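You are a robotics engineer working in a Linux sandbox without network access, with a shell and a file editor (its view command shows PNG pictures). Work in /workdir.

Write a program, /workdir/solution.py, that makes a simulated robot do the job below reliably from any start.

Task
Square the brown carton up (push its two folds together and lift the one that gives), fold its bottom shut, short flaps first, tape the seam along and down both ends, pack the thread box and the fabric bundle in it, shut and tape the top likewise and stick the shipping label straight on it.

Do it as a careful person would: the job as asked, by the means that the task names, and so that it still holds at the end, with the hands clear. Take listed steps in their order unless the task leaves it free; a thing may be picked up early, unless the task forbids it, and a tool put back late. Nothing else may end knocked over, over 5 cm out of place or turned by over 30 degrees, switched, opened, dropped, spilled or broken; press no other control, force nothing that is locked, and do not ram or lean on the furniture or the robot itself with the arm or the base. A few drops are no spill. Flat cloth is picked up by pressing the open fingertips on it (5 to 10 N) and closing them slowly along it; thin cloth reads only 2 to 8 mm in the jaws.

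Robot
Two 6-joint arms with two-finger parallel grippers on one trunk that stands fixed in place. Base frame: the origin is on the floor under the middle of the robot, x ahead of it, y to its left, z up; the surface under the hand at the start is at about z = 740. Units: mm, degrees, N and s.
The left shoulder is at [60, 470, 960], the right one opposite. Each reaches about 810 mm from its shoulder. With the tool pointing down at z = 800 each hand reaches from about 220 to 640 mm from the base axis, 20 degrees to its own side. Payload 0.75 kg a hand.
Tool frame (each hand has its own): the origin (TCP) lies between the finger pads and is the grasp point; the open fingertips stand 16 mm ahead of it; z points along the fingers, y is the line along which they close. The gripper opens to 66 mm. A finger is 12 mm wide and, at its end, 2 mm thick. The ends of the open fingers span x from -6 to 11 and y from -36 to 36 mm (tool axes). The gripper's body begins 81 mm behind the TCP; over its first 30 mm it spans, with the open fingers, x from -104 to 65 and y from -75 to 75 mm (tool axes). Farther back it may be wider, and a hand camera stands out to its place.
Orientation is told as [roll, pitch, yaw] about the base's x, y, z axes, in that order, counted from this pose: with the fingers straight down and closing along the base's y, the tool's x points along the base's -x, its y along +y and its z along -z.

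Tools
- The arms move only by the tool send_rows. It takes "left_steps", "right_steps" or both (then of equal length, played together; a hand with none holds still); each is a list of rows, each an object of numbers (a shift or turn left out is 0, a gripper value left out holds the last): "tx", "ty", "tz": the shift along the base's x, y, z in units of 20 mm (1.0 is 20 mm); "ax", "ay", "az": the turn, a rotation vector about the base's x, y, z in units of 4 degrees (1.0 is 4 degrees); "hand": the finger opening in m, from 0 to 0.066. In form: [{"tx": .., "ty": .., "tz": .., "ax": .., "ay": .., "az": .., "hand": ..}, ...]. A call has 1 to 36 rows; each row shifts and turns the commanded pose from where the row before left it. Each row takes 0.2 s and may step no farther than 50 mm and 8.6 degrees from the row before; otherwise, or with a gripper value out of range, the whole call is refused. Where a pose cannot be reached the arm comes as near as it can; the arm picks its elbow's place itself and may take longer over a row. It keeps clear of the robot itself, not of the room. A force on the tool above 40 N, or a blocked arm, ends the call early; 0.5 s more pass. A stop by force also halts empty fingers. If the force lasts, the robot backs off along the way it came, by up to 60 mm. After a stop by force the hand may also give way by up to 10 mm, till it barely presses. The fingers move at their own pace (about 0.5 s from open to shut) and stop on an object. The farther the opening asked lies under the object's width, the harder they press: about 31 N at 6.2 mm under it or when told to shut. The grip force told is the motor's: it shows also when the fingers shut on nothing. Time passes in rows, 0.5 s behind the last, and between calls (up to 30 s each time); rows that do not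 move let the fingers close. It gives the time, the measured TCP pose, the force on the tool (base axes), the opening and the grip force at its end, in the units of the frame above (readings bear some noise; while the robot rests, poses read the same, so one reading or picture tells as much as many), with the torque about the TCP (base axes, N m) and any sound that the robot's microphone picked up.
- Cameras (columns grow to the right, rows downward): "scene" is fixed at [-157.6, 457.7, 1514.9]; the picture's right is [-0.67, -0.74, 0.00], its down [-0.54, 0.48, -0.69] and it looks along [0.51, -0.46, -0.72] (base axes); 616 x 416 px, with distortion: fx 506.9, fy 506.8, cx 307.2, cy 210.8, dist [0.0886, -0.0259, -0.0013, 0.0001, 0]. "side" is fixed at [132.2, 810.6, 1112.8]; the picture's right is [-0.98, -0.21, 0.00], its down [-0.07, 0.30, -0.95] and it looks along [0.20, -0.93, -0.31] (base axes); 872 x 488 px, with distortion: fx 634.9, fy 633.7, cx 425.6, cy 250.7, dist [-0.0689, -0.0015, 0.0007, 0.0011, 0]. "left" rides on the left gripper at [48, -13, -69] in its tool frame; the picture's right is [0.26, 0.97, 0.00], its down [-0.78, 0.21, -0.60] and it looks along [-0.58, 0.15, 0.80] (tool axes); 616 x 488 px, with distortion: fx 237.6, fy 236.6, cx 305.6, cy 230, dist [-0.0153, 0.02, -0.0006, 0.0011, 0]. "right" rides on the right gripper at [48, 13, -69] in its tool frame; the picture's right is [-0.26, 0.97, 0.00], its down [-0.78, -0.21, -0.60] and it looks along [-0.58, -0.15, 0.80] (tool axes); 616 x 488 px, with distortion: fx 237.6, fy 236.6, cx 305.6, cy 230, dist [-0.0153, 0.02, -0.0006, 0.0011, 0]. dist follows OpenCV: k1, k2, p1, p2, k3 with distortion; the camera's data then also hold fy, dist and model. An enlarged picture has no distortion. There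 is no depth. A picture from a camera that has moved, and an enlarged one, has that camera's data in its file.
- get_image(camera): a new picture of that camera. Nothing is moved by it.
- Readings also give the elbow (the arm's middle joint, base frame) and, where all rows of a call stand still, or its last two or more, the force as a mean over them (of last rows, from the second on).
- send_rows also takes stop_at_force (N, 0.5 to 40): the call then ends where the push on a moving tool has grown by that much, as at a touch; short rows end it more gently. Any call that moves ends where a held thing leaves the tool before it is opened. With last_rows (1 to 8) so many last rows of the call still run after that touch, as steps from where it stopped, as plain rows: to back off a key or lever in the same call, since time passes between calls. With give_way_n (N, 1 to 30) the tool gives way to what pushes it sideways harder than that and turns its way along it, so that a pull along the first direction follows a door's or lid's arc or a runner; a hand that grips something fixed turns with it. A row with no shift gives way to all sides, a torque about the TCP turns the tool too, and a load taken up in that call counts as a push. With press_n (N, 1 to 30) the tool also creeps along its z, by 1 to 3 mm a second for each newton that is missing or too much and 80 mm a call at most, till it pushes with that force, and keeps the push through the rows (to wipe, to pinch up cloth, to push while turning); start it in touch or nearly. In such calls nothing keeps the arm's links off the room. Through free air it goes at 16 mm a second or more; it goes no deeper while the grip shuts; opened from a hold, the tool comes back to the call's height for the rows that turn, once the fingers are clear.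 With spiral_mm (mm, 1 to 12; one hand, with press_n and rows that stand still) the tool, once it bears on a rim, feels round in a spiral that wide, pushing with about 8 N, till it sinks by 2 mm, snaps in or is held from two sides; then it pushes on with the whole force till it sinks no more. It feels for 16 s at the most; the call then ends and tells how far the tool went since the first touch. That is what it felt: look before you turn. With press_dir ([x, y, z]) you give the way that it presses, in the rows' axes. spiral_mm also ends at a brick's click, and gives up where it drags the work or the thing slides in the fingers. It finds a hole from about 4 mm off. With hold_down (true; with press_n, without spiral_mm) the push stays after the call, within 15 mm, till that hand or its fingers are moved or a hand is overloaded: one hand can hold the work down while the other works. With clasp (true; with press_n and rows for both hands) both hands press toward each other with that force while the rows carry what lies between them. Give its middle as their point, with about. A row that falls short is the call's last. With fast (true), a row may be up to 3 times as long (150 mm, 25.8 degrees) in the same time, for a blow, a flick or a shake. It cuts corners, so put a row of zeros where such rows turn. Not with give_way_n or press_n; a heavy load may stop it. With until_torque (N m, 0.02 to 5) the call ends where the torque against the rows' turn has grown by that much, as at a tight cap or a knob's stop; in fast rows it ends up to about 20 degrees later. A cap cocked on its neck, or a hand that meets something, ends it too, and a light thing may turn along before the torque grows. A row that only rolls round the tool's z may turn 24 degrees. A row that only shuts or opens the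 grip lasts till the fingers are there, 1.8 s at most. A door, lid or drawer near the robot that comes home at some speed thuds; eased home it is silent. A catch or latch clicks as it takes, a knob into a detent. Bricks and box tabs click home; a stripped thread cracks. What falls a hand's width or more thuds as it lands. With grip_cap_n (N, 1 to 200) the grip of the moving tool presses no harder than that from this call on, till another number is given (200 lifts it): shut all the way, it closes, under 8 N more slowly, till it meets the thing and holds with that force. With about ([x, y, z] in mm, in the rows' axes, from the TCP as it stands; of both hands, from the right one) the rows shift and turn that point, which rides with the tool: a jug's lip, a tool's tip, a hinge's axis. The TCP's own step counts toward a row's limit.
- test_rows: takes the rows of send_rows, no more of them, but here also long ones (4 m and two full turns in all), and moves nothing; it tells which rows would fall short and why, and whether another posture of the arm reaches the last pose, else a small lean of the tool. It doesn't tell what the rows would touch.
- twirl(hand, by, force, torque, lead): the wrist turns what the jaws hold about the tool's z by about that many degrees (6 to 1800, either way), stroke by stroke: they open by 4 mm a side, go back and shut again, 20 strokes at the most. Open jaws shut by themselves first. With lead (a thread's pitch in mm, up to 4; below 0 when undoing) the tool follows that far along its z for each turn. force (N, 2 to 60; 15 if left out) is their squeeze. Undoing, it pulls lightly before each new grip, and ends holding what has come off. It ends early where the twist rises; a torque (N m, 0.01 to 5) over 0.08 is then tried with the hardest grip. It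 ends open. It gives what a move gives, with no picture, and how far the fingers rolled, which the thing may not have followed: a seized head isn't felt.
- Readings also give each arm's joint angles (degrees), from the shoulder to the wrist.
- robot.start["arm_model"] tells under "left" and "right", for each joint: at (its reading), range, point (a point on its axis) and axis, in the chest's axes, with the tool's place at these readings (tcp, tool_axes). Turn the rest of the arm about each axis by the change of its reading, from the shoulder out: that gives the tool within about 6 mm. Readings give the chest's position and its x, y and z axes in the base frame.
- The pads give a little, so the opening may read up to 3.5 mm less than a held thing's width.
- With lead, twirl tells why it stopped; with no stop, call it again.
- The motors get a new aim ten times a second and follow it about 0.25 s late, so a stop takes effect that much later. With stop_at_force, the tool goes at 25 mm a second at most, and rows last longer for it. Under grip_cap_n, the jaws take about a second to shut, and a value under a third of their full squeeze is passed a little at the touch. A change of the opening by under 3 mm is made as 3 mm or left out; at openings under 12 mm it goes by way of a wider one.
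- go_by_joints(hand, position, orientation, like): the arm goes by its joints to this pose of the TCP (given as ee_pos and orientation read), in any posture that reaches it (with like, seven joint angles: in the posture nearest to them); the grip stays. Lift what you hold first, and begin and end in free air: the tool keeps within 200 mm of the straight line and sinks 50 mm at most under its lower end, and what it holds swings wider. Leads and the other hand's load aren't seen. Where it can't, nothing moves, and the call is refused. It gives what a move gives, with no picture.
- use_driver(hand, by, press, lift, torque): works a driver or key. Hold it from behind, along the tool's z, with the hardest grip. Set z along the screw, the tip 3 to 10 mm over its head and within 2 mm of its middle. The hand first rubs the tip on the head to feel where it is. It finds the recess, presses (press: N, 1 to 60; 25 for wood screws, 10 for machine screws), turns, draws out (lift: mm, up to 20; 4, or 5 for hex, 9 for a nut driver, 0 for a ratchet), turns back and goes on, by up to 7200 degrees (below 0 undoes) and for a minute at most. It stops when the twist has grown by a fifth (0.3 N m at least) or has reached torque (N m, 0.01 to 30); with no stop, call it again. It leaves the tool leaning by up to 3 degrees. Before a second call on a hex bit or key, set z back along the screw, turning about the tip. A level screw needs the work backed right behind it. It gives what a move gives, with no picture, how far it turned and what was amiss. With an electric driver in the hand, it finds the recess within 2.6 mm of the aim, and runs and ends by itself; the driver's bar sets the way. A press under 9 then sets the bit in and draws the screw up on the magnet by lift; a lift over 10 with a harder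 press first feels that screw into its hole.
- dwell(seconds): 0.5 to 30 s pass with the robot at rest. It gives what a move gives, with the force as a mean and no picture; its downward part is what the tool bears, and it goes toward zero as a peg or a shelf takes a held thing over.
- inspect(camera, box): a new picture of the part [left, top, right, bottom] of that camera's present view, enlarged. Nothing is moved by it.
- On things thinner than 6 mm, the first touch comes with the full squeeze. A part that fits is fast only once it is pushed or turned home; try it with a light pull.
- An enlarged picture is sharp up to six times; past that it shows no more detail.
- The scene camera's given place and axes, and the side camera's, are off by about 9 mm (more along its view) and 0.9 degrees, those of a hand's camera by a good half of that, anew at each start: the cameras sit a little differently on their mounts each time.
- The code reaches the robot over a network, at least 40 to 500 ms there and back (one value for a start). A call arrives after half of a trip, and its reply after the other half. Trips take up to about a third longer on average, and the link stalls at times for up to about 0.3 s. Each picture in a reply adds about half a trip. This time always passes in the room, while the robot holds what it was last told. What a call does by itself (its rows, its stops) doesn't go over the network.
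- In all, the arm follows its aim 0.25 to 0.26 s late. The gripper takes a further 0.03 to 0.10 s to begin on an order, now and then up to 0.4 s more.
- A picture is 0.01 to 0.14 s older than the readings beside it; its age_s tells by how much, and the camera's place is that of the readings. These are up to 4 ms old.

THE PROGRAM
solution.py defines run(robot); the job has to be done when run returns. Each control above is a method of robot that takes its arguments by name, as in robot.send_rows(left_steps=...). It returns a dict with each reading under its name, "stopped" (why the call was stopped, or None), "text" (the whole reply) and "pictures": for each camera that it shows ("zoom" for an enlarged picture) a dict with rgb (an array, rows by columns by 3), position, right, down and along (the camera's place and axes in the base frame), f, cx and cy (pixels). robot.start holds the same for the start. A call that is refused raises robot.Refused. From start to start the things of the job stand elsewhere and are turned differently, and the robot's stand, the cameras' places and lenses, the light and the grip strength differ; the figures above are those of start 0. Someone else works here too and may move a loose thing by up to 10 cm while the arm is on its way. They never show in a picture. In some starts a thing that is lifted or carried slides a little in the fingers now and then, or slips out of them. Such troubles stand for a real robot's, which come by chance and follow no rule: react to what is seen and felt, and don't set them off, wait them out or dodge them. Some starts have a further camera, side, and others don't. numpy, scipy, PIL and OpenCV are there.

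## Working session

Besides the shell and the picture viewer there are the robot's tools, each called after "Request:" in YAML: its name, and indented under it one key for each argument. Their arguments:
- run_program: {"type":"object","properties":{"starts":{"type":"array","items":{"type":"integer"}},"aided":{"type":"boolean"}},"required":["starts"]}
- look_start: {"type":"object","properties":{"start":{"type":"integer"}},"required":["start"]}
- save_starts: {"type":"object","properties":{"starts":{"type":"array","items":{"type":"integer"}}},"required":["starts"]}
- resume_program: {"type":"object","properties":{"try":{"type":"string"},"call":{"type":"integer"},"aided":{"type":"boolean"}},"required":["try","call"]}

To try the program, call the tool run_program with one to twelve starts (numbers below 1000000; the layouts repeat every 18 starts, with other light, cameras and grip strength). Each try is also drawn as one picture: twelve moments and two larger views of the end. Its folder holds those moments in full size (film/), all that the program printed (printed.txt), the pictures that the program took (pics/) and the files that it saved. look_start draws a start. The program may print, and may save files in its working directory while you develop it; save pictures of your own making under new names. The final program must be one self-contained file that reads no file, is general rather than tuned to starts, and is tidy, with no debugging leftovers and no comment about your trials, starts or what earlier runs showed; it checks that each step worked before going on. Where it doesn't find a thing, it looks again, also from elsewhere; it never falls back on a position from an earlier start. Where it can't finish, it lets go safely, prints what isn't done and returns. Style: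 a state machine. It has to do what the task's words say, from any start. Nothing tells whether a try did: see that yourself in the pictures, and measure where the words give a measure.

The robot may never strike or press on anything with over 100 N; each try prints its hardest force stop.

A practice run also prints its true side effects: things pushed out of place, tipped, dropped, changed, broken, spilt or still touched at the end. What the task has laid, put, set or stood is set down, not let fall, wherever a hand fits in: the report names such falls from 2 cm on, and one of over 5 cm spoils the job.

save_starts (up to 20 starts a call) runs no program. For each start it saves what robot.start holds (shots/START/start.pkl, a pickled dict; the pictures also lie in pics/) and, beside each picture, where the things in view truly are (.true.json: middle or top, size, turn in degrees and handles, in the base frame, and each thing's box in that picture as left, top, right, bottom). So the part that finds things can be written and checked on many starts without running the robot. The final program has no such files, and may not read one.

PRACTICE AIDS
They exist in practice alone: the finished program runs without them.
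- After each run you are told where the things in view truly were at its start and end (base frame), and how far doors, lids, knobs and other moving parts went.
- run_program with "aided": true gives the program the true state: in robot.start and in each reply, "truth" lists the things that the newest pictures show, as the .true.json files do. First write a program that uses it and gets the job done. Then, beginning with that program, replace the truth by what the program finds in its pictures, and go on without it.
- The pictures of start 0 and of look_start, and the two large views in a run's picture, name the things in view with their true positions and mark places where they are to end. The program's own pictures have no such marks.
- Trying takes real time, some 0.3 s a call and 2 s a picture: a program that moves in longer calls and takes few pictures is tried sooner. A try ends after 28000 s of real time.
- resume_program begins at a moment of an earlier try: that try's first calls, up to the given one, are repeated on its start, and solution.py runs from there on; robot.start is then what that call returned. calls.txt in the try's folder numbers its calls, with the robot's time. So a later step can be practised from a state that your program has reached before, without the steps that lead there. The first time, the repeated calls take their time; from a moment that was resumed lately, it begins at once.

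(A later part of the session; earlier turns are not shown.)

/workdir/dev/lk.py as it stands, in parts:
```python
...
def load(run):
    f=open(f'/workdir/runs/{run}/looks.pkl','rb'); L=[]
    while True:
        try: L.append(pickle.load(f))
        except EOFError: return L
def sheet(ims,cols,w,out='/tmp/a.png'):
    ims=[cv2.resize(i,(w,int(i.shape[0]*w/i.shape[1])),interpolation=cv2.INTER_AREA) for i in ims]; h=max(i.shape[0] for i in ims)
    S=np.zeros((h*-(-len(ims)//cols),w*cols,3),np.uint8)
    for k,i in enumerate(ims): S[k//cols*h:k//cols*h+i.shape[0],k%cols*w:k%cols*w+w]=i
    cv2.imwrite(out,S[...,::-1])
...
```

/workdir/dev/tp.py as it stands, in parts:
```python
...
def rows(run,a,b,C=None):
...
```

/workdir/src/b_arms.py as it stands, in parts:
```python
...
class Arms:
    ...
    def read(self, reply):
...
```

```bash
cd /workdir; python3 dev/tp.py 081_start12 180 216 081_start12 382 395 081_start12 522 530
```

```text
081_start12
  180 roller 136 -1 -50 psi -7 side 0 g21.8 tq0.4 box 0 0 0 -0  
  182 roller 122 0 -54 psi -7 side 1 g21.8 tq0.5 box 0 0 0 -0  
  183 roller 121 -2 -54 psi -8 side 1 g22.1 tq1.1 box 0 1 0 -0 rip 
  184 roller 122 -2 -23 psi -15 side 1 g22.4 tq0.8 box 0 1 0 -0 rip 
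  185 roller 121 -4 -18 psi -15 side 0 g22.4 tq1.2 box 0 1 0 -0 rip 
  186 roller 129 3 26 psi -16 side 3 g21.8 tq0.3 box 0 1 0 -0  
  187 roller 129 2 19 psi -16 side 2 g21.8 tq0.6 box 0 1 0 -0  
  188 roller 102 3 14 psi -16 side 2 g21.8 tq0.5 box 0 1 0 -0  
  189 roller 100 3 17 psi -16 side 2 g21.8 tq0.4 box 0 1 0 -0  
  190 roller 97 -2 10 psi -15 side 1 g21.8 tq0.3 box 0 1 0 -0 rip 
  191 roller 97 -2 10 psi -15 side 1 g21.8 tq0.3 box 0 1 0 -0  
  192 roller 97 -1 10 psi -15 side 1 g21.8 tq0.6 box 0 -1 0 -0  
  193 roller 98 0 10 psi -16 side 1 g21.8 tq0.6 box 0 -2 0 -0  
  194 roller 97 2 9 psi -15 side 1 g21.8 tq0.7 box 0 -4 0 -0  
  195 roller 21 -6 10 psi -18 side -0 g21.8 tq0.7 box 0 -7 0 -0 rip, rip 
  196 roller 19 -3 10 psi -18 side 1 g22.1 tq0.6 box 0 -5 0 -0 rip 
  197 roller 19 -4 10 psi -18 side 1 g22.1 tq0.6 box 0 -4 0 -0  
  198 roller 19 -4 10 psi -18 side 1 g22.1 tq0.6 box 0 -4 0 -0  
  199 roller 19 -4 10 psi -18 side 1 g22.1 tq0.7 box 0 -4 0 -0  
  200 roller 19 -4 10 psi -18 side 1 g22.1 tq0.6 box 0 -4 0 -0  
  201 roller -85 -7 9 psi -30 side -1 g23.0 tq1.3 box 0 -3 0 -0 rip, rip, rip 
  202 roller -107 -1 18 psi -30 side 3 g21.8 tq0.4 box 0 4 0 -0  
  204 roller -125 -6 -10 psi -66 side 1 g21.8 tq0.7 box 0 4 0 -0  
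  205 roller -125 -3 -11 psi -67 side 2 g21.8 tq0.6 box 0 4 0 -0  
  206 roller -120 -5 -17 psi -67 side 1 g21.8 tq0.9 box 0 5 0 -0 rip 
  207 roller -122 -2 -23 psi -65 side 2 g22.4 tq1.4 box 0 4 0 -0 rip 
  208 roller -121 -4 -59 psi -65 side 2 g22.7 tq1.1 box 0 5 0 -0 rip 
  209 roller -132 -2 -69 psi -61 side 2 g22.7 tq0.2 box 0 5 0 -0  
  210 roller -137 2 -80 psi -48 side 3 g22.7 tq0.2 box 0 5 0 -0  
  211 roller -151 -1 -78 psi -30 side 2 g22.4 tq0.3 box 0 5 0 -0  
  213 roller -151 0 -78 psi -30 side 2 g22.4 tq0.3 box 0 5 0 -0  
  214 roller -161 -58 27 psi -22 side 2 g22.4 tq0.3 box 0 5 0 -0 snap 
  215 roller -59 -189 39 psi -9 side 1 g21.8 tq0.3 box 0 4 0 -0  
081_start12
  382 roller 139 -3 -51 psi -8 side 1 g21.8 tq0.3 box 0 0 0 -0  
  384 roller 121 1 -54 psi -7 side 1 g21.8 tq0.5 box 0 0 0 -0  
  385 roller 121 -4 -56 psi -8 side 1 g22.1 tq1.1 box 0 0 0 -0 rip 
  386 roller 121 -4 -24 psi -14 side 0 g22.4 tq0.8 box 0 0 0 -0 snap, rip 
  387 roller 120 -5 -22 psi -14 side 0 g22.7 tq1.2 box 0 0 0 -0  
  388 roller 120 -5 -15 psi -14 side 0 g22.7 tq1.2 box 0 0 0 -0 rip 
  392 roller 120 -5 -14 psi -14 side 0 g22.7 tq1.1 box 0 0 0 -0  
  393 roller 109 -57 44 psi -13 side 1 g21.8 tq0.3 box 0 0 0 -0  
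  394 roller 44 -187 53 psi -11 side 2 g21.8 tq0.2 box 0 0 0 -0 snap 
081_start12
  522 roller 136 -4 -49 psi -8 side 0 g21.8 tq0.3 box 0 0 0 -0  
  524 roller 123 0 -53 psi -7 side 1 g21.8 tq0.5 box 0 0 0 -0  
  525 roller 121 -3 -54 psi -8 side 1 g22.1 tq1.2 box 0 0 0 -0 rip, snap, rip 
  526 roller 121 -3 -22 psi -14 side 1 g22.4 tq0.8 box 0 0 0 -0 snap, rip 
  527 roller 121 -6 -21 psi -15 side 0 g22.4 tq1.2 box 0 0 0 -0 rip 
  528 roller 121 -6 -16 psi -15 side 0 g22.4 tq1.1 box 0 0 0 -0  
```

```bash
cd /workdir; for s in 3 5 6 9 11 14; do echo "--- $s"; grep -n "^== tape_seam\|^== leave_seam\|^tape_seam" runs/081_start$s/log.txt | sed 's/^[0-9]*://; s/== //; s/ t [0-9]*//' | tr '\n' ';'; echo; done; ls runs/081_start12 runs/081_start12/pics | head -40
```

```text
--- 3
tape_seam # 219;tape_seam: the tape did not stick to the far end;leave_seam # 233;tape_seam # 270;tape_seam: the roller missed the top;leave_seam # 290;tape_seam # 324;tape_seam: the tape gun does not sit in the hand as it should;leave_seam # 356;
--- 5
tape_seam # 153;tape_seam: the tape did not stick along the seam;leave_seam # 184;
--- 6
tape_seam # 225;tape_seam: the tape did not stick along the seam;leave_seam # 258;tape_seam # 295;leave_seam # 331;tape_seam # 497;tape_seam: the tape did not stick along the seam;leave_seam # 519;tape_seam # 555;tape_seam: the tape did not stick along the seam;leave_seam # 577;tape_seam # 617;tape_seam: the tape did not stick along the seam;leave_seam # 641;tape_seam # 681;tape_seam: the tape did not stick along the seam;leave_seam # 705;
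--- 9
tape_seam # 154;leave_seam # 191;tape_seam # 340;tape_seam: the tape did not stick to the near end;leave_seam # 376;tape_seam # 413;tape_seam: the tape did not stick along the seam;leave_seam # 436;tape_seam # 472;tape_seam: the tape did not stick to the near end;leave_seam # 508;tape_seam # 545;tape_seam: the roller missed the top;leave_seam # 564;
--- 11
tape_seam # 153;leave_seam # 193;tape_seam # 349;tape_seam: the tape did not stick along the seam;leave_seam # 373;
--- 14
tape_seam # 154;leave_seam # 191;tape_seam # 350;tape_seam: the tape did not stick along the seam;leave_seam # 372;tape_seam # 409;tape_seam: the tape did not stick along the seam;leave_seam # 433;tape_seam # 469;tape_seam: a thing slipped out of the fingers;leave_seam # 474;
runs/081_start12:
calls.pkl
calls.txt
film
film.png
log.txt
looks.pkl
pics
printed.txt
solution.py
states.pkl

runs/081_start12/pics:
000_left.json
000_left.png
000_right.json
000_right.png
000_scene.json
000_scene.png
000_side.json
000_side.png
003_left.json
003_left.png
004_right.json
004_right.png
007_left.json
007_left.png
011_left.json
011_left.png
012_right.json
012_right.png
015_left.json
015_left.png
016_right.json
016_right.png
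024_left.json
024_left.png
025_right.json
025_right.png
028_left.json
```

```bash
cd /workdir; python3 dev/tp.py 081_start3 223 232 081_start3 274 289  081_start3 328 355 081_start5 157 183 081_start6 229 257 | sed 's/roller //; s/box //'
```

```text
081_start3
  224 123 2 -55 psi -7 side 1 g21.7 tq0.2 0 0 0 -0  
  225 121 8 -56 psi -7 side 1 g22.0 tq1.2 -4 -4 0 -3  
  226 120 11 -56 psi -7 side 1 g22.0 tq1.2 -4 -4 0 -3  
  227 121 10 -56 psi -8 side 1 g22.8 tq1.3 -4 -4 0 -3  
  228 121 23 -57 psi -8 side 1 g22.8 tq1.6 -9 -8 0 -6  
  229 120 27 -26 psi -14 side 2 g22.8 tq1.0 -9 -9 1 -6  
  230 120 27 -18 psi -14 side 2 g22.8 tq1.3 -10 -8 1 -6  
081_start3
  274 133 0 -49 psi -7 side 1 g21.7 tq0.2 0 0 0 -0  
  276 121 0 -54 psi -7 side 1 g21.7 tq0.3 0 0 0 -0  
  277 123 -3 -56 psi -8 side 0 g22.0 tq1.4 0 -1 0 -0  
  278 120 -4 -56 psi -8 side -0 g22.4 tq1.5 0 0 0 -0  
  279 123 -3 -56 psi -9 side -0 g22.8 tq1.2 -1 0 0 -0  
  280 122 5 -57 psi -9 side 0 g22.8 tq1.7 -3 -3 0 -2  
  281 121 20 -27 psi -14 side 1 g22.8 tq1.5 -8 -7 1 -4 rip 
  282 120 19 -16 psi -14 side 2 g22.8 tq1.4 -8 -6 2 -5  
  283 137 25 28 psi -17 side 3 g21.7 tq0.3 -7 -7 0 -5  
  284 133 26 15 psi -15 side 3 g21.7 tq0.4 -7 -7 0 -5  
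  285 133 28 17 psi -16 side 4 g21.7 tq0.3 -7 -7 0 -5  
  286 105 24 15 psi -16 side 3 g21.7 tq0.5 -7 -7 0 -5  
  287 121 19 -8 psi -18 side 2 g22.0 tq0.8 -7 -11 0 -5 rip 
081_start3
  328 133 3 -49 psi -7 side 1 g21.7 tq0.4 0 0 0 -0  
  329 137 0 -50 psi -8 side 0 g21.7 tq0.5 0 0 0 -0  
  331 123 -1 -57 psi -7 side 1 g21.7 tq0.4 0 0 0 -0  
  332 122 -7 -59 psi -8 side -0 g22.0 tq1.2 0 0 0 -0  
  333 121 -7 -59 psi -8 side -0 g22.0 tq1.3 0 1 0 -0  
  334 122 -4 -60 psi -8 side -1 g22.4 tq1.3 -3 -1 0 -2  
  335 123 -4 -61 psi -9 side -1 g22.8 tq1.6 -3 -1 0 -2  
  336 119 16 -30 psi -13 side 1 g22.8 tq1.2 -9 -6 2 -5 rip 
  337 122 15 -16 psi -14 side 1 g22.8 tq1.2 -9 -5 2 -5 rip 
  338 119 15 -15 psi -13 side 1 g22.8 tq1.0 -10 -5 2 -5  
  339 137 20 24 psi -16 side 3 g21.7 tq0.3 -7 -5 0 -5  
  340 135 24 18 psi -16 side 3 g21.7 tq0.4 -7 -5 0 -5  
  341 106 21 13 psi -16 side 3 g21.7 tq0.4 -7 -5 0 -5  
  342 108 21 16 psi -16 side 3 g21.7 tq0.4 -7 -5 0 -5  
  343 119 18 -5 psi -17 side 1 g22.0 tq1.0 -8 -10 0 -5 rip 
  344 121 13 -21 psi -18 side 1 g21.7 tq0.8 -8 -9 0 -5 rip 
  345 121 13 -18 psi -22 side 2 g23.1 tq1.2 -73 -5 0 -7 rip 
  346 123 -52 -30 psi -20 side -5 g22.8 tq0.6 -95 18 9 6  
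  347 121 -53 -30 psi -20 side -5 g22.8 tq0.6 -95 18 9 6  
  348 121 -54 -30 psi -20 side -5 g22.8 tq0.6 -95 18 9 6  
  349 121 -54 -30 psi -20 side -5 g22.8 tq0.6 -95 18 9 6  
  350 123 -38 -20 psi -21 side -3 g22.8 tq1.0 -86 13 0 2  
  351 30 -29 11 psi -39 side -3 g29.7 tq1.1 -87 13 0 2 snap 
  352 10 -42 12 psi -38 side -6 g24.1 tq0.2 -86 13 0 2  
081_start5
  158 125 -4 -53 psi -7 side -0 g21.7 tq0.4 0 0 0 0  
  159 121 -8 -54 psi -8 side -1 g22.1 tq1.2 0 1 0 -0 rip 
  160 122 11 -21 psi -13 side 1 g22.1 tq0.8 -3 -4 0 -3 rip 
  161 122 12 -17 psi -14 side 1 g22.1 tq1.0 -5 -5 0 -3 rip 
  162 138 15 27 psi -16 side 3 g21.7 tq0.3 -5 -5 0 -3  
  163 135 21 20 psi -16 side 3 g21.7 tq0.4 -5 -5 0 -3  
  164 108 20 11 psi -16 side 2 g21.7 tq0.5 -5 -5 0 -3  
  165 105 18 17 psi -16 side 3 g21.7 tq0.4 -5 -5 0 -3  
  166 120 9 -4 psi -18 side 1 g21.8 tq1.0 -5 -5 0 -3 rip 
  167 121 4 -26 psi -18 side -0 g21.8 tq0.6 -5 -5 0 -3 rip 
  168 122 20 -25 psi -22 side 2 g22.7 tq1.1 -75 -8 0 -8  
  169 123 -20 -30 psi -16 side -2 g22.0 tq0.2 -109 7 1 1  
  170 122 -22 -30 psi -16 side -2 g22.0 tq0.2 -109 7 1 1  
  171 122 -22 -30 psi -16 side -2 g22.0 tq0.2 -109 7 1 1  
  172 122 -22 -30 psi -16 side -2 g22.0 tq0.2 -109 8 1 1  
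  173 123 -22 -29 psi -16 side -2 g22.0 tq0.2 -110 7 1 1  
  174 123 -22 -29 psi -16 side -2 g22.0 tq0.2 -110 7 1 1  
  175 123 -25 -28 psi -16 side -2 g21.8 tq0.3 -109 8 0 2  
  176 -21 -123 -14 psi -19 side -27 g22.3 tq0.5 -110 11 0 1 snap 
  177 2 -110 2 psi -28 side -24 g22.3 tq0.6 -110 11 0 1  
  179 -10 -40 13 psi -70 side -10 g21.7 tq0.4 -110 15 0 1  
  180 -9 -40 12 psi -72 side -11 g21.8 tq0.9 -110 15 0 1  
  181 -8 -37 13 psi -73 side -10 g22.4 tq1.2 -110 15 0 1  
081_start6
  229 133 1 -47 psi -7 side 0 g21.8 tq0.3 0 0 0 -0  
  231 121 -6 -47 psi -7 side -2 g21.8 tq0.3 0 0 0 -0  
  232 120 4 -48 psi -7 side -1 g22.0 tq1.1 -4 -3 0 -3 rip 
  233 120 8 -21 psi -13 side -1 g22.2 tq1.0 -8 -5 2 -3 rip 
  234 119 6 -12 psi -13 side -1 g22.2 tq1.1 -9 -5 3 -3 rip 
  235 134 9 33 psi -16 side -0 g21.8 tq0.2 -5 -4 0 -3  
  236 130 15 20 psi -15 side 1 g21.8 tq0.4 -5 -4 0 -3  
  237 126 9 21 psi -15 side 0 g21.8 tq0.2 -5 -4 0 -3  
  238 100 10 23 psi -15 side 1 g21.8 tq0.4 -5 -4 0 -3  
  239 99 3 10 psi -15 side -0 g21.8 tq0.3 -5 -1 0 -3 rip 
  240 100 5 10 psi -15 side 0 g21.8 tq0.3 -5 -1 0 -3  
  241 100 2 10 psi -16 side -0 g21.8 tq0.9 -5 -2 0 -3  
  242 100 3 10 psi -16 side -0 g21.8 tq0.9 -4 -2 0 -3  
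  243 98 2 10 psi -15 side -0 g21.8 tq1.0 -5 -4 0 -3  
  244 9 -6 10 psi -15 side -1 g21.8 tq0.4 -5 -4 0 -3 rip, rip 
  245 9 -6 10 psi -15 side -1 g21.8 tq0.4 -5 -4 0 -3  
  246 9 -6 10 psi -15 side -1 g21.8 tq0.4 -5 -4 0 -3  
  247 9 -6 10 psi -15 side -1 g21.8 tq0.4 -5 -4 0 -3  
  248 9 -6 10 psi -15 side -1 g21.8 tq0.4 -5 -4 0 -3  
  249 10 -5 10 psi -15 side -0 g21.8 tq0.4 -5 -4 0 -3  
  250 8 -7 10 psi -15 side -1 g21.8 tq0.5 -5 -4 0 -3  
  251 -97 -17 10 psi -28 side -1 g22.8 tq1.0 -5 -3 0 -3 rip 
  252 -107 -13 18 psi -29 side 1 g21.8 tq0.4 -4 -2 0 -3 snap 
  254 -127 -13 -11 psi -65 side 4 g21.8 tq0.6 -4 -2 0 -3  
  255 -120 -11 -10 psi -67 side 3 g21.8 tq0.5 -4 -2 0 -3  
```

```bash
cd /workdir; python3 dev/tp.py 081_start6 501 518 081_start6 559 576 081_start9 344 375 081_start11 353 372 081_start14 354 371 | sed 's/roller //; s/box //'
```

```text
081_start6
  502 120 -8 -46 psi -7 side -1 g21.8 tq0.3 0 0 0 -0  
  503 119 -11 -47 psi -8 side -2 g22.2 tq1.4 0 0 0 -0 rip 
  504 120 -9 -17 psi -15 side -2 g23.0 tq0.9 0 0 0 -0 rip 
  505 122 -13 -14 psi -16 side -2 g23.0 tq1.4 0 0 0 -0  
  506 121 -13 -9 psi -15 side -2 g23.0 tq1.3 0 0 0 -0  
  507 127 -7 37 psi -16 side -1 g21.8 tq0.3 0 0 0 -0  
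  508 122 -10 22 psi -15 side -2 g21.8 tq0.2 0 0 0 -0  
  509 125 -8 25 psi -16 side -1 g21.8 tq0.3 0 0 0 -0  
  510 98 -9 21 psi -16 side -2 g21.8 tq0.4 0 0 0 -0  
  511 90 -14 10 psi -15 side -3 g21.8 tq0.4 0 0 0 -0  
  512 90 -14 10 psi -15 side -3 g21.8 tq0.5 0 0 0 -0  
  513 90 -14 10 psi -15 side -3 g21.8 tq0.7 0 0 0 -0  
  514 92 -16 10 psi -16 side -3 g21.8 tq0.7 0 0 0 -0  
  515 91 -15 10 psi -16 side -2 g21.8 tq0.2 0 0 0 -0  
  516 4 -23 10 psi -15 side -3 g21.8 tq0.4 0 0 0 -0 snap 
081_start6
  560 122 -8 -46 psi -7 side -1 g21.8 tq0.3 0 0 0 -0  
  561 120 -13 -47 psi -8 side -2 g22.5 tq1.3 0 0 0 -0 rip 
  562 121 -11 -15 psi -15 side -2 g23.0 tq1.0 0 0 0 -0 rip, rip 
  563 121 -13 -14 psi -15 side -2 g23.0 tq1.4 0 0 0 -0  
  564 122 -14 -8 psi -16 side -2 g23.0 tq1.3 0 0 0 -0  
  565 127 -9 38 psi -16 side -1 g21.8 tq0.2 0 0 0 -0  
  566 123 -9 26 psi -15 side -1 g21.8 tq0.3 0 0 0 -0  
  567 94 -8 18 psi -15 side -2 g21.8 tq0.4 0 0 0 -0  
  568 95 -13 22 psi -15 side -2 g21.8 tq0.3 0 0 0 -0  
  569 91 -20 11 psi -14 side -4 g21.8 tq0.5 0 0 0 -0  
  570 93 -17 11 psi -14 side -3 g21.8 tq0.5 0 0 0 -0  
  571 92 -17 11 psi -14 side -3 g21.8 tq0.7 0 0 0 -0  
  572 93 -18 10 psi -15 side -3 g21.8 tq0.2 0 0 0 -0  
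  573 92 -18 11 psi -14 side -3 g21.8 tq0.7 0 0 0 -0  
  574 0 -23 11 psi -14 side -3 g21.8 tq0.4 0 0 0 -0 snap 
081_start9
  344 138 7 -47 psi -8 side 4 g21.8 tq0.1 0 0 0 -0  
  346 124 -3 -49 psi -7 side 1 g21.8 tq0.4 0 0 0 -0  
  347 119 -6 -50 psi -7 side 0 g22.0 tq1.1 0 0 0 -0 rip 
  348 120 -5 -22 psi -14 side 0 g22.2 tq0.7 0 0 0 -0 rip 
  349 121 -8 -17 psi -14 side -1 g22.2 tq1.0 0 0 0 -0 rip 
  350 120 -8 -13 psi -14 side -1 g22.4 tq1.0 0 0 0 -0  
  351 134 -3 30 psi -17 side 1 g21.8 tq0.2 0 0 0 -0  
  352 133 -1 23 psi -17 side 1 g21.8 tq0.4 0 0 0 -0  
  353 103 2 21 psi -17 side 1 g21.8 tq0.4 0 0 0 -0  
  354 103 0 10 psi -17 side 1 g21.8 tq0.3 0 0 0 -0 rip 
  355 103 0 10 psi -17 side 1 g21.8 tq0.4 0 0 0 -0  
  356 102 1 10 psi -16 side 1 g21.8 tq0.6 0 0 0 -0  
  357 102 -2 10 psi -17 side 1 g21.8 tq1.2 0 0 0 -0  
  358 102 -2 10 psi -17 side 1 g21.8 tq1.2 0 0 0 -0  
  359 21 -8 10 psi -18 side -0 g21.8 tq0.8 0 0 0 -0 rip, rip 
  360 18 -9 10 psi -17 side -0 g21.8 tq0.7 0 0 0 -0  
  361 20 -9 10 psi -18 side -0 g21.8 tq0.8 0 0 0 -0  
  362 20 -8 10 psi -18 side 0 g21.8 tq0.7 0 0 0 -0  
  363 20 -8 10 psi -18 side 0 g22.0 tq0.8 0 0 0 -0  
  364 19 -9 10 psi -18 side 0 g22.0 tq0.9 0 0 0 -0  
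  365 -84 -12 10 psi -31 side -2 g22.9 tq1.4 0 0 0 -0 rip, rip, rip 
  366 -103 -1 18 psi -31 side 1 g21.8 tq0.5 0 0 0 -0 rip 
  368 -123 4 -12 psi -67 side 1 g21.8 tq0.7 0 0 0 -0  
  369 -121 4 -17 psi -67 side 2 g21.8 tq0.9 0 0 0 -0 rip 
  370 -122 8 -20 psi -66 side 4 g22.4 tq1.3 0 0 0 -0  
  371 -123 5 -22 psi -65 side 3 g22.7 tq1.6 0 0 0 -0 rip 
  372 -122 8 -56 psi -66 side 3 g22.7 tq1.1 2 0 0 0 rip, snap, rip 
  373 -122 8 -62 psi -66 side 3 g22.7 tq1.1 2 0 0 0  
081_start11
  353 140 -6 -43 psi -7 side -1 g21.8 tq0.4 0 0 0 -0  
  355 124 -6 -49 psi -7 side -1 g21.8 tq0.4 0 0 0 -0  
  356 119 -12 -51 psi -6 side -2 g21.9 tq1.1 0 0 0 -0 rip 
  357 120 -10 -19 psi -13 side -2 g22.2 tq0.8 0 0 0 -0 rip 
  358 121 -10 -14 psi -14 side -2 g22.3 tq1.1 0 0 0 -0  
  359 121 -10 -9 psi -14 side -2 g22.3 tq1.1 0 0 0 -0  
  360 134 -4 38 psi -16 side -0 g21.8 tq0.2 0 0 0 -0  
  361 134 -8 19 psi -16 side -1 g21.8 tq0.2 0 0 0 -0  
  362 129 -7 23 psi -15 side -0 g21.8 tq0.2 0 0 0 -0  
  363 99 -3 24 psi -15 side 0 g21.8 tq0.4 0 0 0 -0  
  364 104 -8 24 psi -15 side -0 g21.8 tq0.3 0 0 0 -0  
  365 104 -12 10 psi -15 side -1 g21.8 tq0.4 0 0 0 -0  
  366 101 -13 10 psi -14 side -1 g21.8 tq0.5 0 0 0 -0  
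  367 117 -24 2 psi -18 side -3 g22.1 tq0.9 0 0 0 -0  
  368 120 -34 -18 psi -18 side -5 g22.1 tq1.1 0 0 0 -0  
  369 121 -38 -24 psi -18 side -5 g22.2 tq1.2 0 0 0 -0  
  370 121 -37 -30 psi -19 side -6 g22.8 tq0.9 -82 4 0 -2  
081_start14
  355 122 -8 -41 psi -7 side -1 g21.8 tq0.4 0 0 0 -0  
  356 122 -12 -44 psi -8 side -1 g22.6 tq1.0 0 0 0 -0 rip 
  357 120 -9 -12 psi -15 side -1 g22.9 tq0.8 0 0 0 -0 rip 
  358 121 -11 -11 psi -15 side -2 g22.9 tq1.2 0 0 0 -0  
  359 121 -11 -8 psi -15 side -2 g23.0 tq1.0 0 0 0 -0  
  360 129 -7 35 psi -16 side -0 g21.8 tq0.3 0 0 0 -0  
  361 127 -5 28 psi -16 side -0 g21.8 tq0.4 0 0 0 -0  
  362 98 -3 24 psi -16 side -0 g21.8 tq0.4 0 0 0 -0  
  363 102 -9 24 psi -16 side -1 g21.8 tq0.2 0 0 0 -0  
  364 98 -14 10 psi -15 side -2 g21.8 tq0.4 0 0 0 -0  
  365 98 -14 10 psi -15 side -2 g21.8 tq0.4 0 0 0 -0  
  366 98 -16 10 psi -15 side -2 g21.8 tq0.7 0 0 0 -0  
  367 97 -15 10 psi -15 side -2 g21.8 tq0.4 0 0 0 -0  
  368 100 -17 10 psi -16 side -2 g21.8 tq0.8 0 0 0 -0  
  369 10 -16 10 psi -15 side -2 g21.8 tq0.6 0 0 0 -0  
```

```bash
cd /workdir; cat dev/lk.py dev/vz.py; python3 - <<'E'
exec(open('/workdir/dev/vz.py').read())
C=xl.load('/workdir/runs/081_start6')
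for i in (243,511,515):
    print([t for t in C[i][2]['truth'] if 'gun' in t['name']])
print([k for k in C[511][2]])
E
grep -n "snap trouble\|gun alpha" runs/081_start6/log.txt
```

```text
"""lk.py cols width run:index:hand ...  or  lk.py run  (list)"""
import sys,pickle,cv2,numpy as np
def load(run):
    f=open(f'/workdir/runs/{run}/looks.pkl','rb'); L=[]
    while True:
        try: L.append(pickle.load(f))
        except EOFError: return L
def sheet(ims,cols,w,out='/tmp/a.png'):
    ims=[cv2.resize(i,(w,int(i.shape[0]*w/i.shape[1])),interpolation=cv2.INTER_AREA) for i in ims]; h=max(i.shape[0] for i in ims)
    S=np.zeros((h*-(-len(ims)//cols),w*cols,3),np.uint8)
    for k,i in enumerate(ims): S[k//cols*h:k//cols*h+i.shape[0],k%cols*w:k%cols*w+w]=i
    cv2.imwrite(out,S[...,::-1])
if __name__=='__main__':
    if len(sys.argv)==2: print(' '.join(f"{i}:{e['state'][:9]}/{e['tag']}" for i,e in enumerate(load(sys.argv[1]))))
    else:
        ims=[]
        for a in sys.argv[3:]:
            r,i,h=a.split(':'); e=load(r)[int(i)]
            for k in e['pics']:
                if k[0] in h: im=np.array(e['pics'][k]['rgb']).copy(); cv2.putText(im,f"{r[4:]} {i} {e['tag']} {k[0]}",(5,20),0,0.7,(255,255,0),2); ims.append(im)
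        sheet(ims,int(sys.argv[1]),int(sys.argv[2]))
"""offline vision helpers"""
exec(open('/workdir/dev/ex.py').read())
from lk import load,sheet
def draw(view,faces,camera=None,col=(0,255,0),im=None,text=''):
    im=view.rgb.copy() if im is None else im
    _,p,n,o=view.edges((camera or view.camera).inv()(faces))
    for q,k in zip(p,o): cv2.circle(im,tuple(np.round(q*16).astype(int)),14,col if k else tuple(min(255,c+110) for c in col),-1,cv2.LINE_AA,4)
    if text: cv2.putText(im,text,(5,20),0,0.6,(255,255,0),2)
    return im
def drawfit(f,text=''): return [draw(v,f.shape.faces(f.values),c,text=text) for v,c in zip(f.views,f.cameras)]
def startpic(s): return pickle.load(open(f'/workdir/shots/{s}/start.pkl','rb'))
RUNS=sorted(os.path.basename(os.path.dirname(f)) for f in glob.glob('/workdir/runs/*/looks.pkl'))
class Replay:
    """Eyes on stored looks"""
    def __init__(s): s.opening={}; s.joints={}; s.eyes=_Eyes(s,s)
    def get_image(s,camera): return {'pictures':s.e['pics']}
    def correct(s,*a): pass
    def views(s,e,hands=None):
        s.e=e
        if 'cal' in e: c=s.eyes.calibration; c.errors,c.root,c.seats=e['cal']
        s.opening=e['opening']
        s.joints=e.get('joints') or {h:inverse(h,Pose(*e['at'][h])) for h in HANDS}
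        return [s.eyes.view(h) for h in hands or e['pics']]
[{'name': 'red tape gun', 'centre': [490.0, -103.0, 1080.0], 'size': [307.0, 125.0, 58.0], 'yaw': -28.0, 'tilt': 88, 'foot_top_z': [915.0, 1245.0], 'handles': [[453.0, -85.0, 1165.0]]}]
[{'name': 'red tape gun', 'centre': [516.0, -71.0, 1006.0], 'size': [307.0, 125.0, 58.0], 'yaw': -29.0, 'tilt': 87, 'foot_top_z': [840.0, 1172.0], 'handles': [[479.0, -54.0, 1092.0]]}]
[{'name': 'red tape gun', 'centre': [514.0, -72.0, 1006.0], 'size': [307.0, 125.0, 58.0], 'yaw': -28.0, 'tilt': 88, 'foot_top_z': [840.0, 1172.0], 'handles': [[476.0, -55.0, 1091.0]]}]
['stopped', 'text', 't', 'left_ee_pos', 'left_orientation', 'left_ft_force', 'left_ft_torque', 'left_grip_width', 'left_grasp_force', 'left_joint angles', 'left_elbow', 'right_ee_pos', 'right_orientation', 'right_ft_force', 'right_ft_torque', 'right_grip_width', 'right_grasp_force', 'right_joint angles', 'right_elbow', "left joints allow a turn about the tool's z of", "right joints allow a turn about the tool's z of", 'chest position', 'chest axes', 'truth', 'pictures']
93:   L24 gun alpha 56 tcp -58 -18 2 centre 531 -382 960 | T [542.0, -375.0, 959.0]
96:   L25 gun alpha 57 tcp -62 -18 2 centre 551 -123 1016 | T [551.0, -119.0, 1019.0]
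111:   L26 gun alpha 56 tcp -60 -18 2 centre 264 -14 1088 | T [264.0, -16.0, 1086.0]
115:   L27 snap trouble
136:   L33 gun alpha 53 tcp -59 -18 5 centre 533 -377 956 | T [542.0, -370.0, 959.0]
139:   L34 gun alpha 57 tcp -67 -18 1 centre 538 -136 1014 | T [539.0, -132.0, 1016.0]
152:   L35 gun alpha 57 tcp -66 -18 1 centre 265 -8 1090 | T [266.0, -9.0, 1087.0]
238:   L60 gun alpha 51 tcp -65 -18 1 centre 543 -378 952 | T [551.0, -370.0, 958.0]
241:   L61 gun alpha 53 tcp -63 -18 -2 centre 575 -93 951 | T [574.0, -89.0, 953.0]
251:   L62 snap trouble
272:   L68 gun alpha 53 tcp -63 -18 -3 centre 539 -374 957 | T [549.0, -366.0, 963.0]
275:   L69 gun alpha 52 tcp -63 -18 -3 centre 574 -94 948 | T [573.0, -90.0, 951.0]
285:   L70 snap trouble
306:   L76 gun alpha 51 tcp -60 -18 3 centre 533 -382 956 | T [544.0, -374.0, 958.0]
309:   L77 gun alpha 55 tcp -61 -18 0 centre 575 -93 948 | T [575.0, -88.0, 948.0]
319:   L78 snap trouble
341:   L84 gun alpha 51 tcp -60 -18 4 centre 527 -379 960 | T [538.0, -371.0, 961.0]
344:   L85 gun alpha 56 tcp -62 -18 1 centre 576 -90 941 | T [576.0, -86.0, 942.0]
354:   L86 snap trouble
```

```bash
cd /workdir; python3 dev/lk.py 2 616 081_start6:61:r 081_start6:62:rl 081_start6:27:l; ls runs/081_start6/pics | grep zoom | tr '\n' ' '
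```

```text
177_zoom.json 177_zoom.png 300_zoom.json 300_zoom.png 378_zoom.json 378_zoom.png 418_zoom.json 418_zoom.png 575_zoom.json 575_zoom.png 635_zoom.json 635_zoom.png 701_zoom.json 701_zoom.png 767_zoom.json 767_zoom.png 
```

View /tmp/a.png

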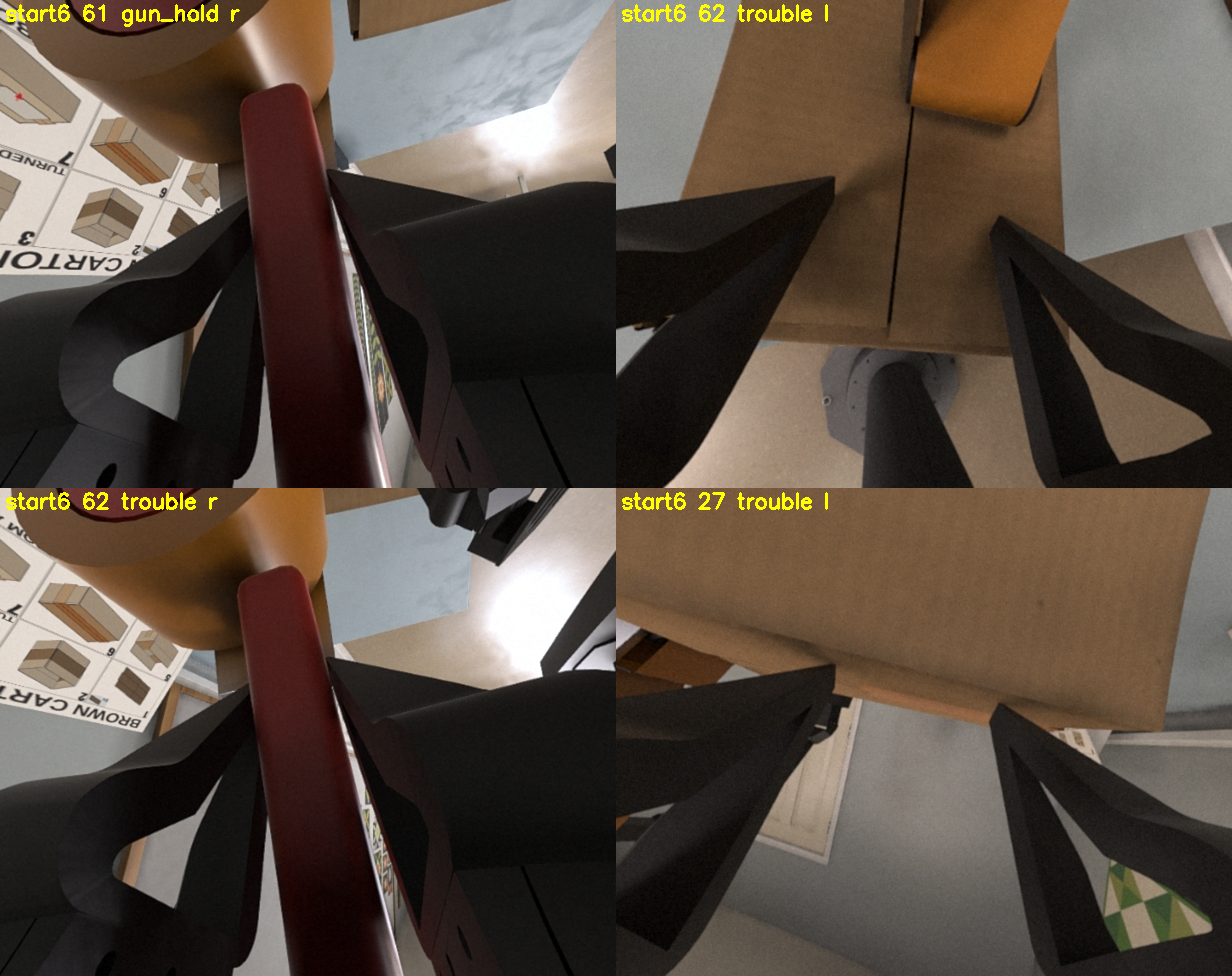

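```bash
cd /workdir; cat > /tmp/mine.py <<'E'
import sys; sys.argv=sys.argv[:1]
exec(open('/workdir/dev/tp.py').read())
out=[]
for f in sorted(glob.glob('/workdir/runs/*/calls.pkl')):
    run=f.split('/')[-2]
    if int(run[:3])<53: continue
    try: C=xl.load('/workdir/runs/'+run)
    except Exception as e: continue
    if not any('truth' in c[2] for c in C if isinstance(c[2],dict)): continue
    prev=None
    try:
      for i,o,r,psi,side,s in rows(run,0,len(C),C):
        z=r[2]-CARD
        if prev is not None and prev[0]>=i-1 and 8<z<12 and 8<prev[1][2]-CARD<12 and prev[1][0]-r[0]>25 and abs(r[0])<110 and o['right_grip_width']<30:
            print(run,i,'x',I(prev[1][0]),I(r[0]),'y',I(prev[1][1]),I(r[1]),f'z {z:.1f} side {prev[2]:.1f} {side:.1f} psi {psi:.0f}',o.get('heard'))
        prev=(i,r,side)
    except Exception as e: print(run,'ERR',e)
E
python3 /tmp/mine.py
```

```text
053_start0 32 x -8 -85 y -5 -2 z 10.0 side -0.9 -0.9 psi -42 rip, rip, rip
054_start0 48 x 100 6 y -1 1 z 10.3 side -1.0 -0.5 psi -15 rip, rip
054_start0 56 x 4 -86 y -3 1 z 11.2 side -1.3 -0.3 psi -42 rip, rip, rip
055_start0 11 x 103 8 y 6 5 z 10.3 side 0.5 0.2 psi -15 rip, rip
055_start0 17 x 7 -83 y 4 5 z 9.8 side 0.2 0.3 psi -43 rip, rip, rip
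059_start0 46 x 102 9 y -9 -13 z 10.3 side -1.9 -2.7 psi -16 None
059_start0 52 x 7 -85 y -12 -17 z 10.7 side -2.1 -4.0 psi -43 snap
061_start0 6 x 86 14 y 0 0 z 10.4 side -0.0 -0.0 psi -15 rip, rip
061_start0 12 x 83 12 y -2 -4 z 10.5 side -0.3 -0.8 psi -14 None
061_start0 17 x 86 12 y -2 -5 z 10.5 side -0.3 -0.8 psi -14 rip, rip
061_start0 22 x 84 14 y -1 -5 z 10.6 side -2.1 -2.7 psi -14 rip, rip
061_start0 27 x 87 15 y -4 -8 z 10.6 side -2.7 -3.3 psi -15 rip, rip
061_start0 32 x 88 20 y -1 -9 z 10.8 side -3.3 -5.5 psi -16 rip, rip
061_start0 37 x 81 13 y -10 -12 z 10.5 side -0.4 -0.7 psi -14 rip, snap, rip
061_start0 44 x 91 21 y -12 -20 z 10.1 side 1.0 -0.0 psi -16 rip
061_start0 51 x 93 20 y -16 -25 z 10.1 side 1.8 -0.0 psi -16 None
062_start0 9 x 102 10 y -6 -8 z 10.1 side -0.6 -1.4 psi -16 rip, rip
062_start0 17 x 10 -98 y -7 -9 z 10.8 side -0.6 -1.2 psi -18 rip, rip
064_start0 14 x 101 18 y -1 -4 z 9.9 side 0.5 0.4 psi -17 rip, rip
064_start0 21 x 16 -84 y -4 -4 z 9.9 side 0.4 0.5 psi -33 rip, rip
066_start0 12 x 103 16 y -2 -6 z 10.0 side -0.4 -0.4 psi -17 rip, rip
066_start0 18 x 13 -97 y -6 -7 z 10.2 side 0.2 -0.5 psi -28 rip, rip, rip
067_start0 32 x 100 11 y -6 -7 z 10.2 side -1.0 -0.8 psi -15 rip, rip
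067_start0 38 x 8 -97 y -8 -8 z 10.2 side -1.0 -1.3 psi -27 rip, rip, rip
069_start0 30 x 98 7 y -4 -9 z 10.4 side -0.8 -1.3 psi -14 rip, rip
069_start0 36 x 7 -93 y -11 -9 z 9.7 side -1.8 -1.4 psi -29 rip, rip, rip
078_start32 228 x 86 -6 y 17 4 z 10.7 side 0.9 -0.1 psi -11 snap, rip, rip
080_start1 175 x 103 14 y 17 12 z 10.7 side 4.8 4.8 psi -15 rip, rip
080_start1 181 x 12 -96 y 8 1 z 10.5 side 4.1 4.4 psi -27 rip, rip, rip
080_start1 359 x 98 7 y 4 -3 z 10.4 side 3.6 2.8 psi -15 rip, rip
080_start2 324 x 99 7 y 4 1 z 11.7 side 4.1 4.5 psi -15 rip, rip
080_start8 178 x 104 18 y 13 7 z 10.5 side 2.9 2.9 psi -15 rip, rip
080_start8 185 x 16 -93 y 7 3 z 10.3 side 2.9 2.9 psi -27 rip, rip, rip
080_start8 373 x 103 16 y 1 -2 z 10.3 side 2.2 2.6 psi -16 rip, rip
080_start8 380 x 14 -98 y -3 -1 z 10.0 side 2.7 2.4 psi -27 rip, rip, rip
080_start8 448 x 103 17 y 2 3 z 10.4 side 2.0 2.9 psi -15 rip, rip
081_start11 175 x 103 22 y 8 1 z 9.9 side -0.3 0.1 psi -17 rip, rip
081_start11 182 x 19 -91 y 0 -14 z 10.0 side 0.6 -0.4 psi -30 rip, rip
081_start12 195 x 97 21 y 2 -6 z 10.4 side 1.4 -0.4 psi -18 rip, rip
081_start12 201 x 19 -85 y -4 -7 z 9.2 side 0.9 -0.5 psi -30 rip, rip, rip
081_start14 173 x 98 17 y 4 1 z 9.4 side 1.2 -0.1 psi -17 rip, rip
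081_start14 180 x 14 -85 y 1 -6 z 9.3 side 1.1 -0.5 psi -30 rip, rip
081_start14 369 x 100 10 y -17 -16 z 10.3 side -2.0 -1.6 psi -15 None
081_start14 430 x 94 10 y -11 -19 z 10.5 side -0.9 -2.3 psi -15 None
081_start6 244 x 98 9 y 2 -6 z 10.3 side -0.4 -0.6 psi -15 rip, rip
081_start6 251 x 8 -97 y -7 -17 z 10.4 side -0.6 -0.6 psi -28 rip
081_start6 314 x 87 11 y 4 -3 z 10.1 side 1.1 -0.1 psi -16 rip, rip
081_start6 320 x 4 -92 y -6 -11 z 10.0 side 0.1 -1.4 psi -29 rip, rip, rip
081_start6 516 x 91 4 y -15 -23 z 10.5 side -2.5 -3.2 psi -15 snap
081_start6 574 x 92 0 y -18 -23 z 10.8 side -2.8 -3.0 psi -14 snap
081_start6 638 x 89 3 y -11 -18 z 10.6 side -1.3 -2.1 psi -14 None
081_start6 702 x 94 6 y -8 -16 z 10.5 side -1.0 -1.8 psi -14 None
081_start9 172 x 99 26 y -1 -6 z 9.8 side 0.9 0.1 psi -19 rip, rip
081_start9 180 x 23 -80 y -6 -10 z 10.0 side 0.6 -1.2 psi -31 rip, rip, rip
081_start9 359 x 102 21 y -2 -8 z 9.8 side 0.9 -0.0 psi -18 rip, rip
081_start9 365 x 19 -84 y -9 -12 z 9.7 side 0.1 -1.6 psi -31 rip, rip, rip
081_start9 433 x 96 18 y -8 -17 z 10.0 side -0.2 -1.1 psi -17 None
081_start9 491 x 104 40 y -2 -6 z 10.0 side 1.9 1.7 psi -22 rip
081_start9 498 x 37 -79 y -8 -12 z 9.9 side 1.4 -0.8 psi -31 rip, rip, rip
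```

```bash
cd /workdir; python3 dev/lk.py 081_start6 | tr ' ' '\n' | sed -n 20,30p | tr '\n' ' '; ls runs/0[0-3]*/pics/*zoom.png | wc -l; python3 - <<'E'
import cv2,numpy as np,sys
sys.path.insert(0,'/workdir/dev')
from lk import load,sheet
L=load('081_start6')
ims=[np.array(e['pics']['right']['rgb']) for e in L if e['tag']=='tape gun'][:2]
ims+= [cv2.imread('/workdir/runs/081_start6/pics/%s_zoom.png'%k)[...,::-1] for k in ('300','575')]
sheet(ims,2,700)
E
```

```text
19:fold_long/carton 20:hand_over/carton 21:take_gun/tape gun 22:take_gun/tape gun 23:take_gun/tape gun 24:take_gun/gun_hold 25:tape_seam/gun_hold 26:tape_seam/gun_hold 96
```

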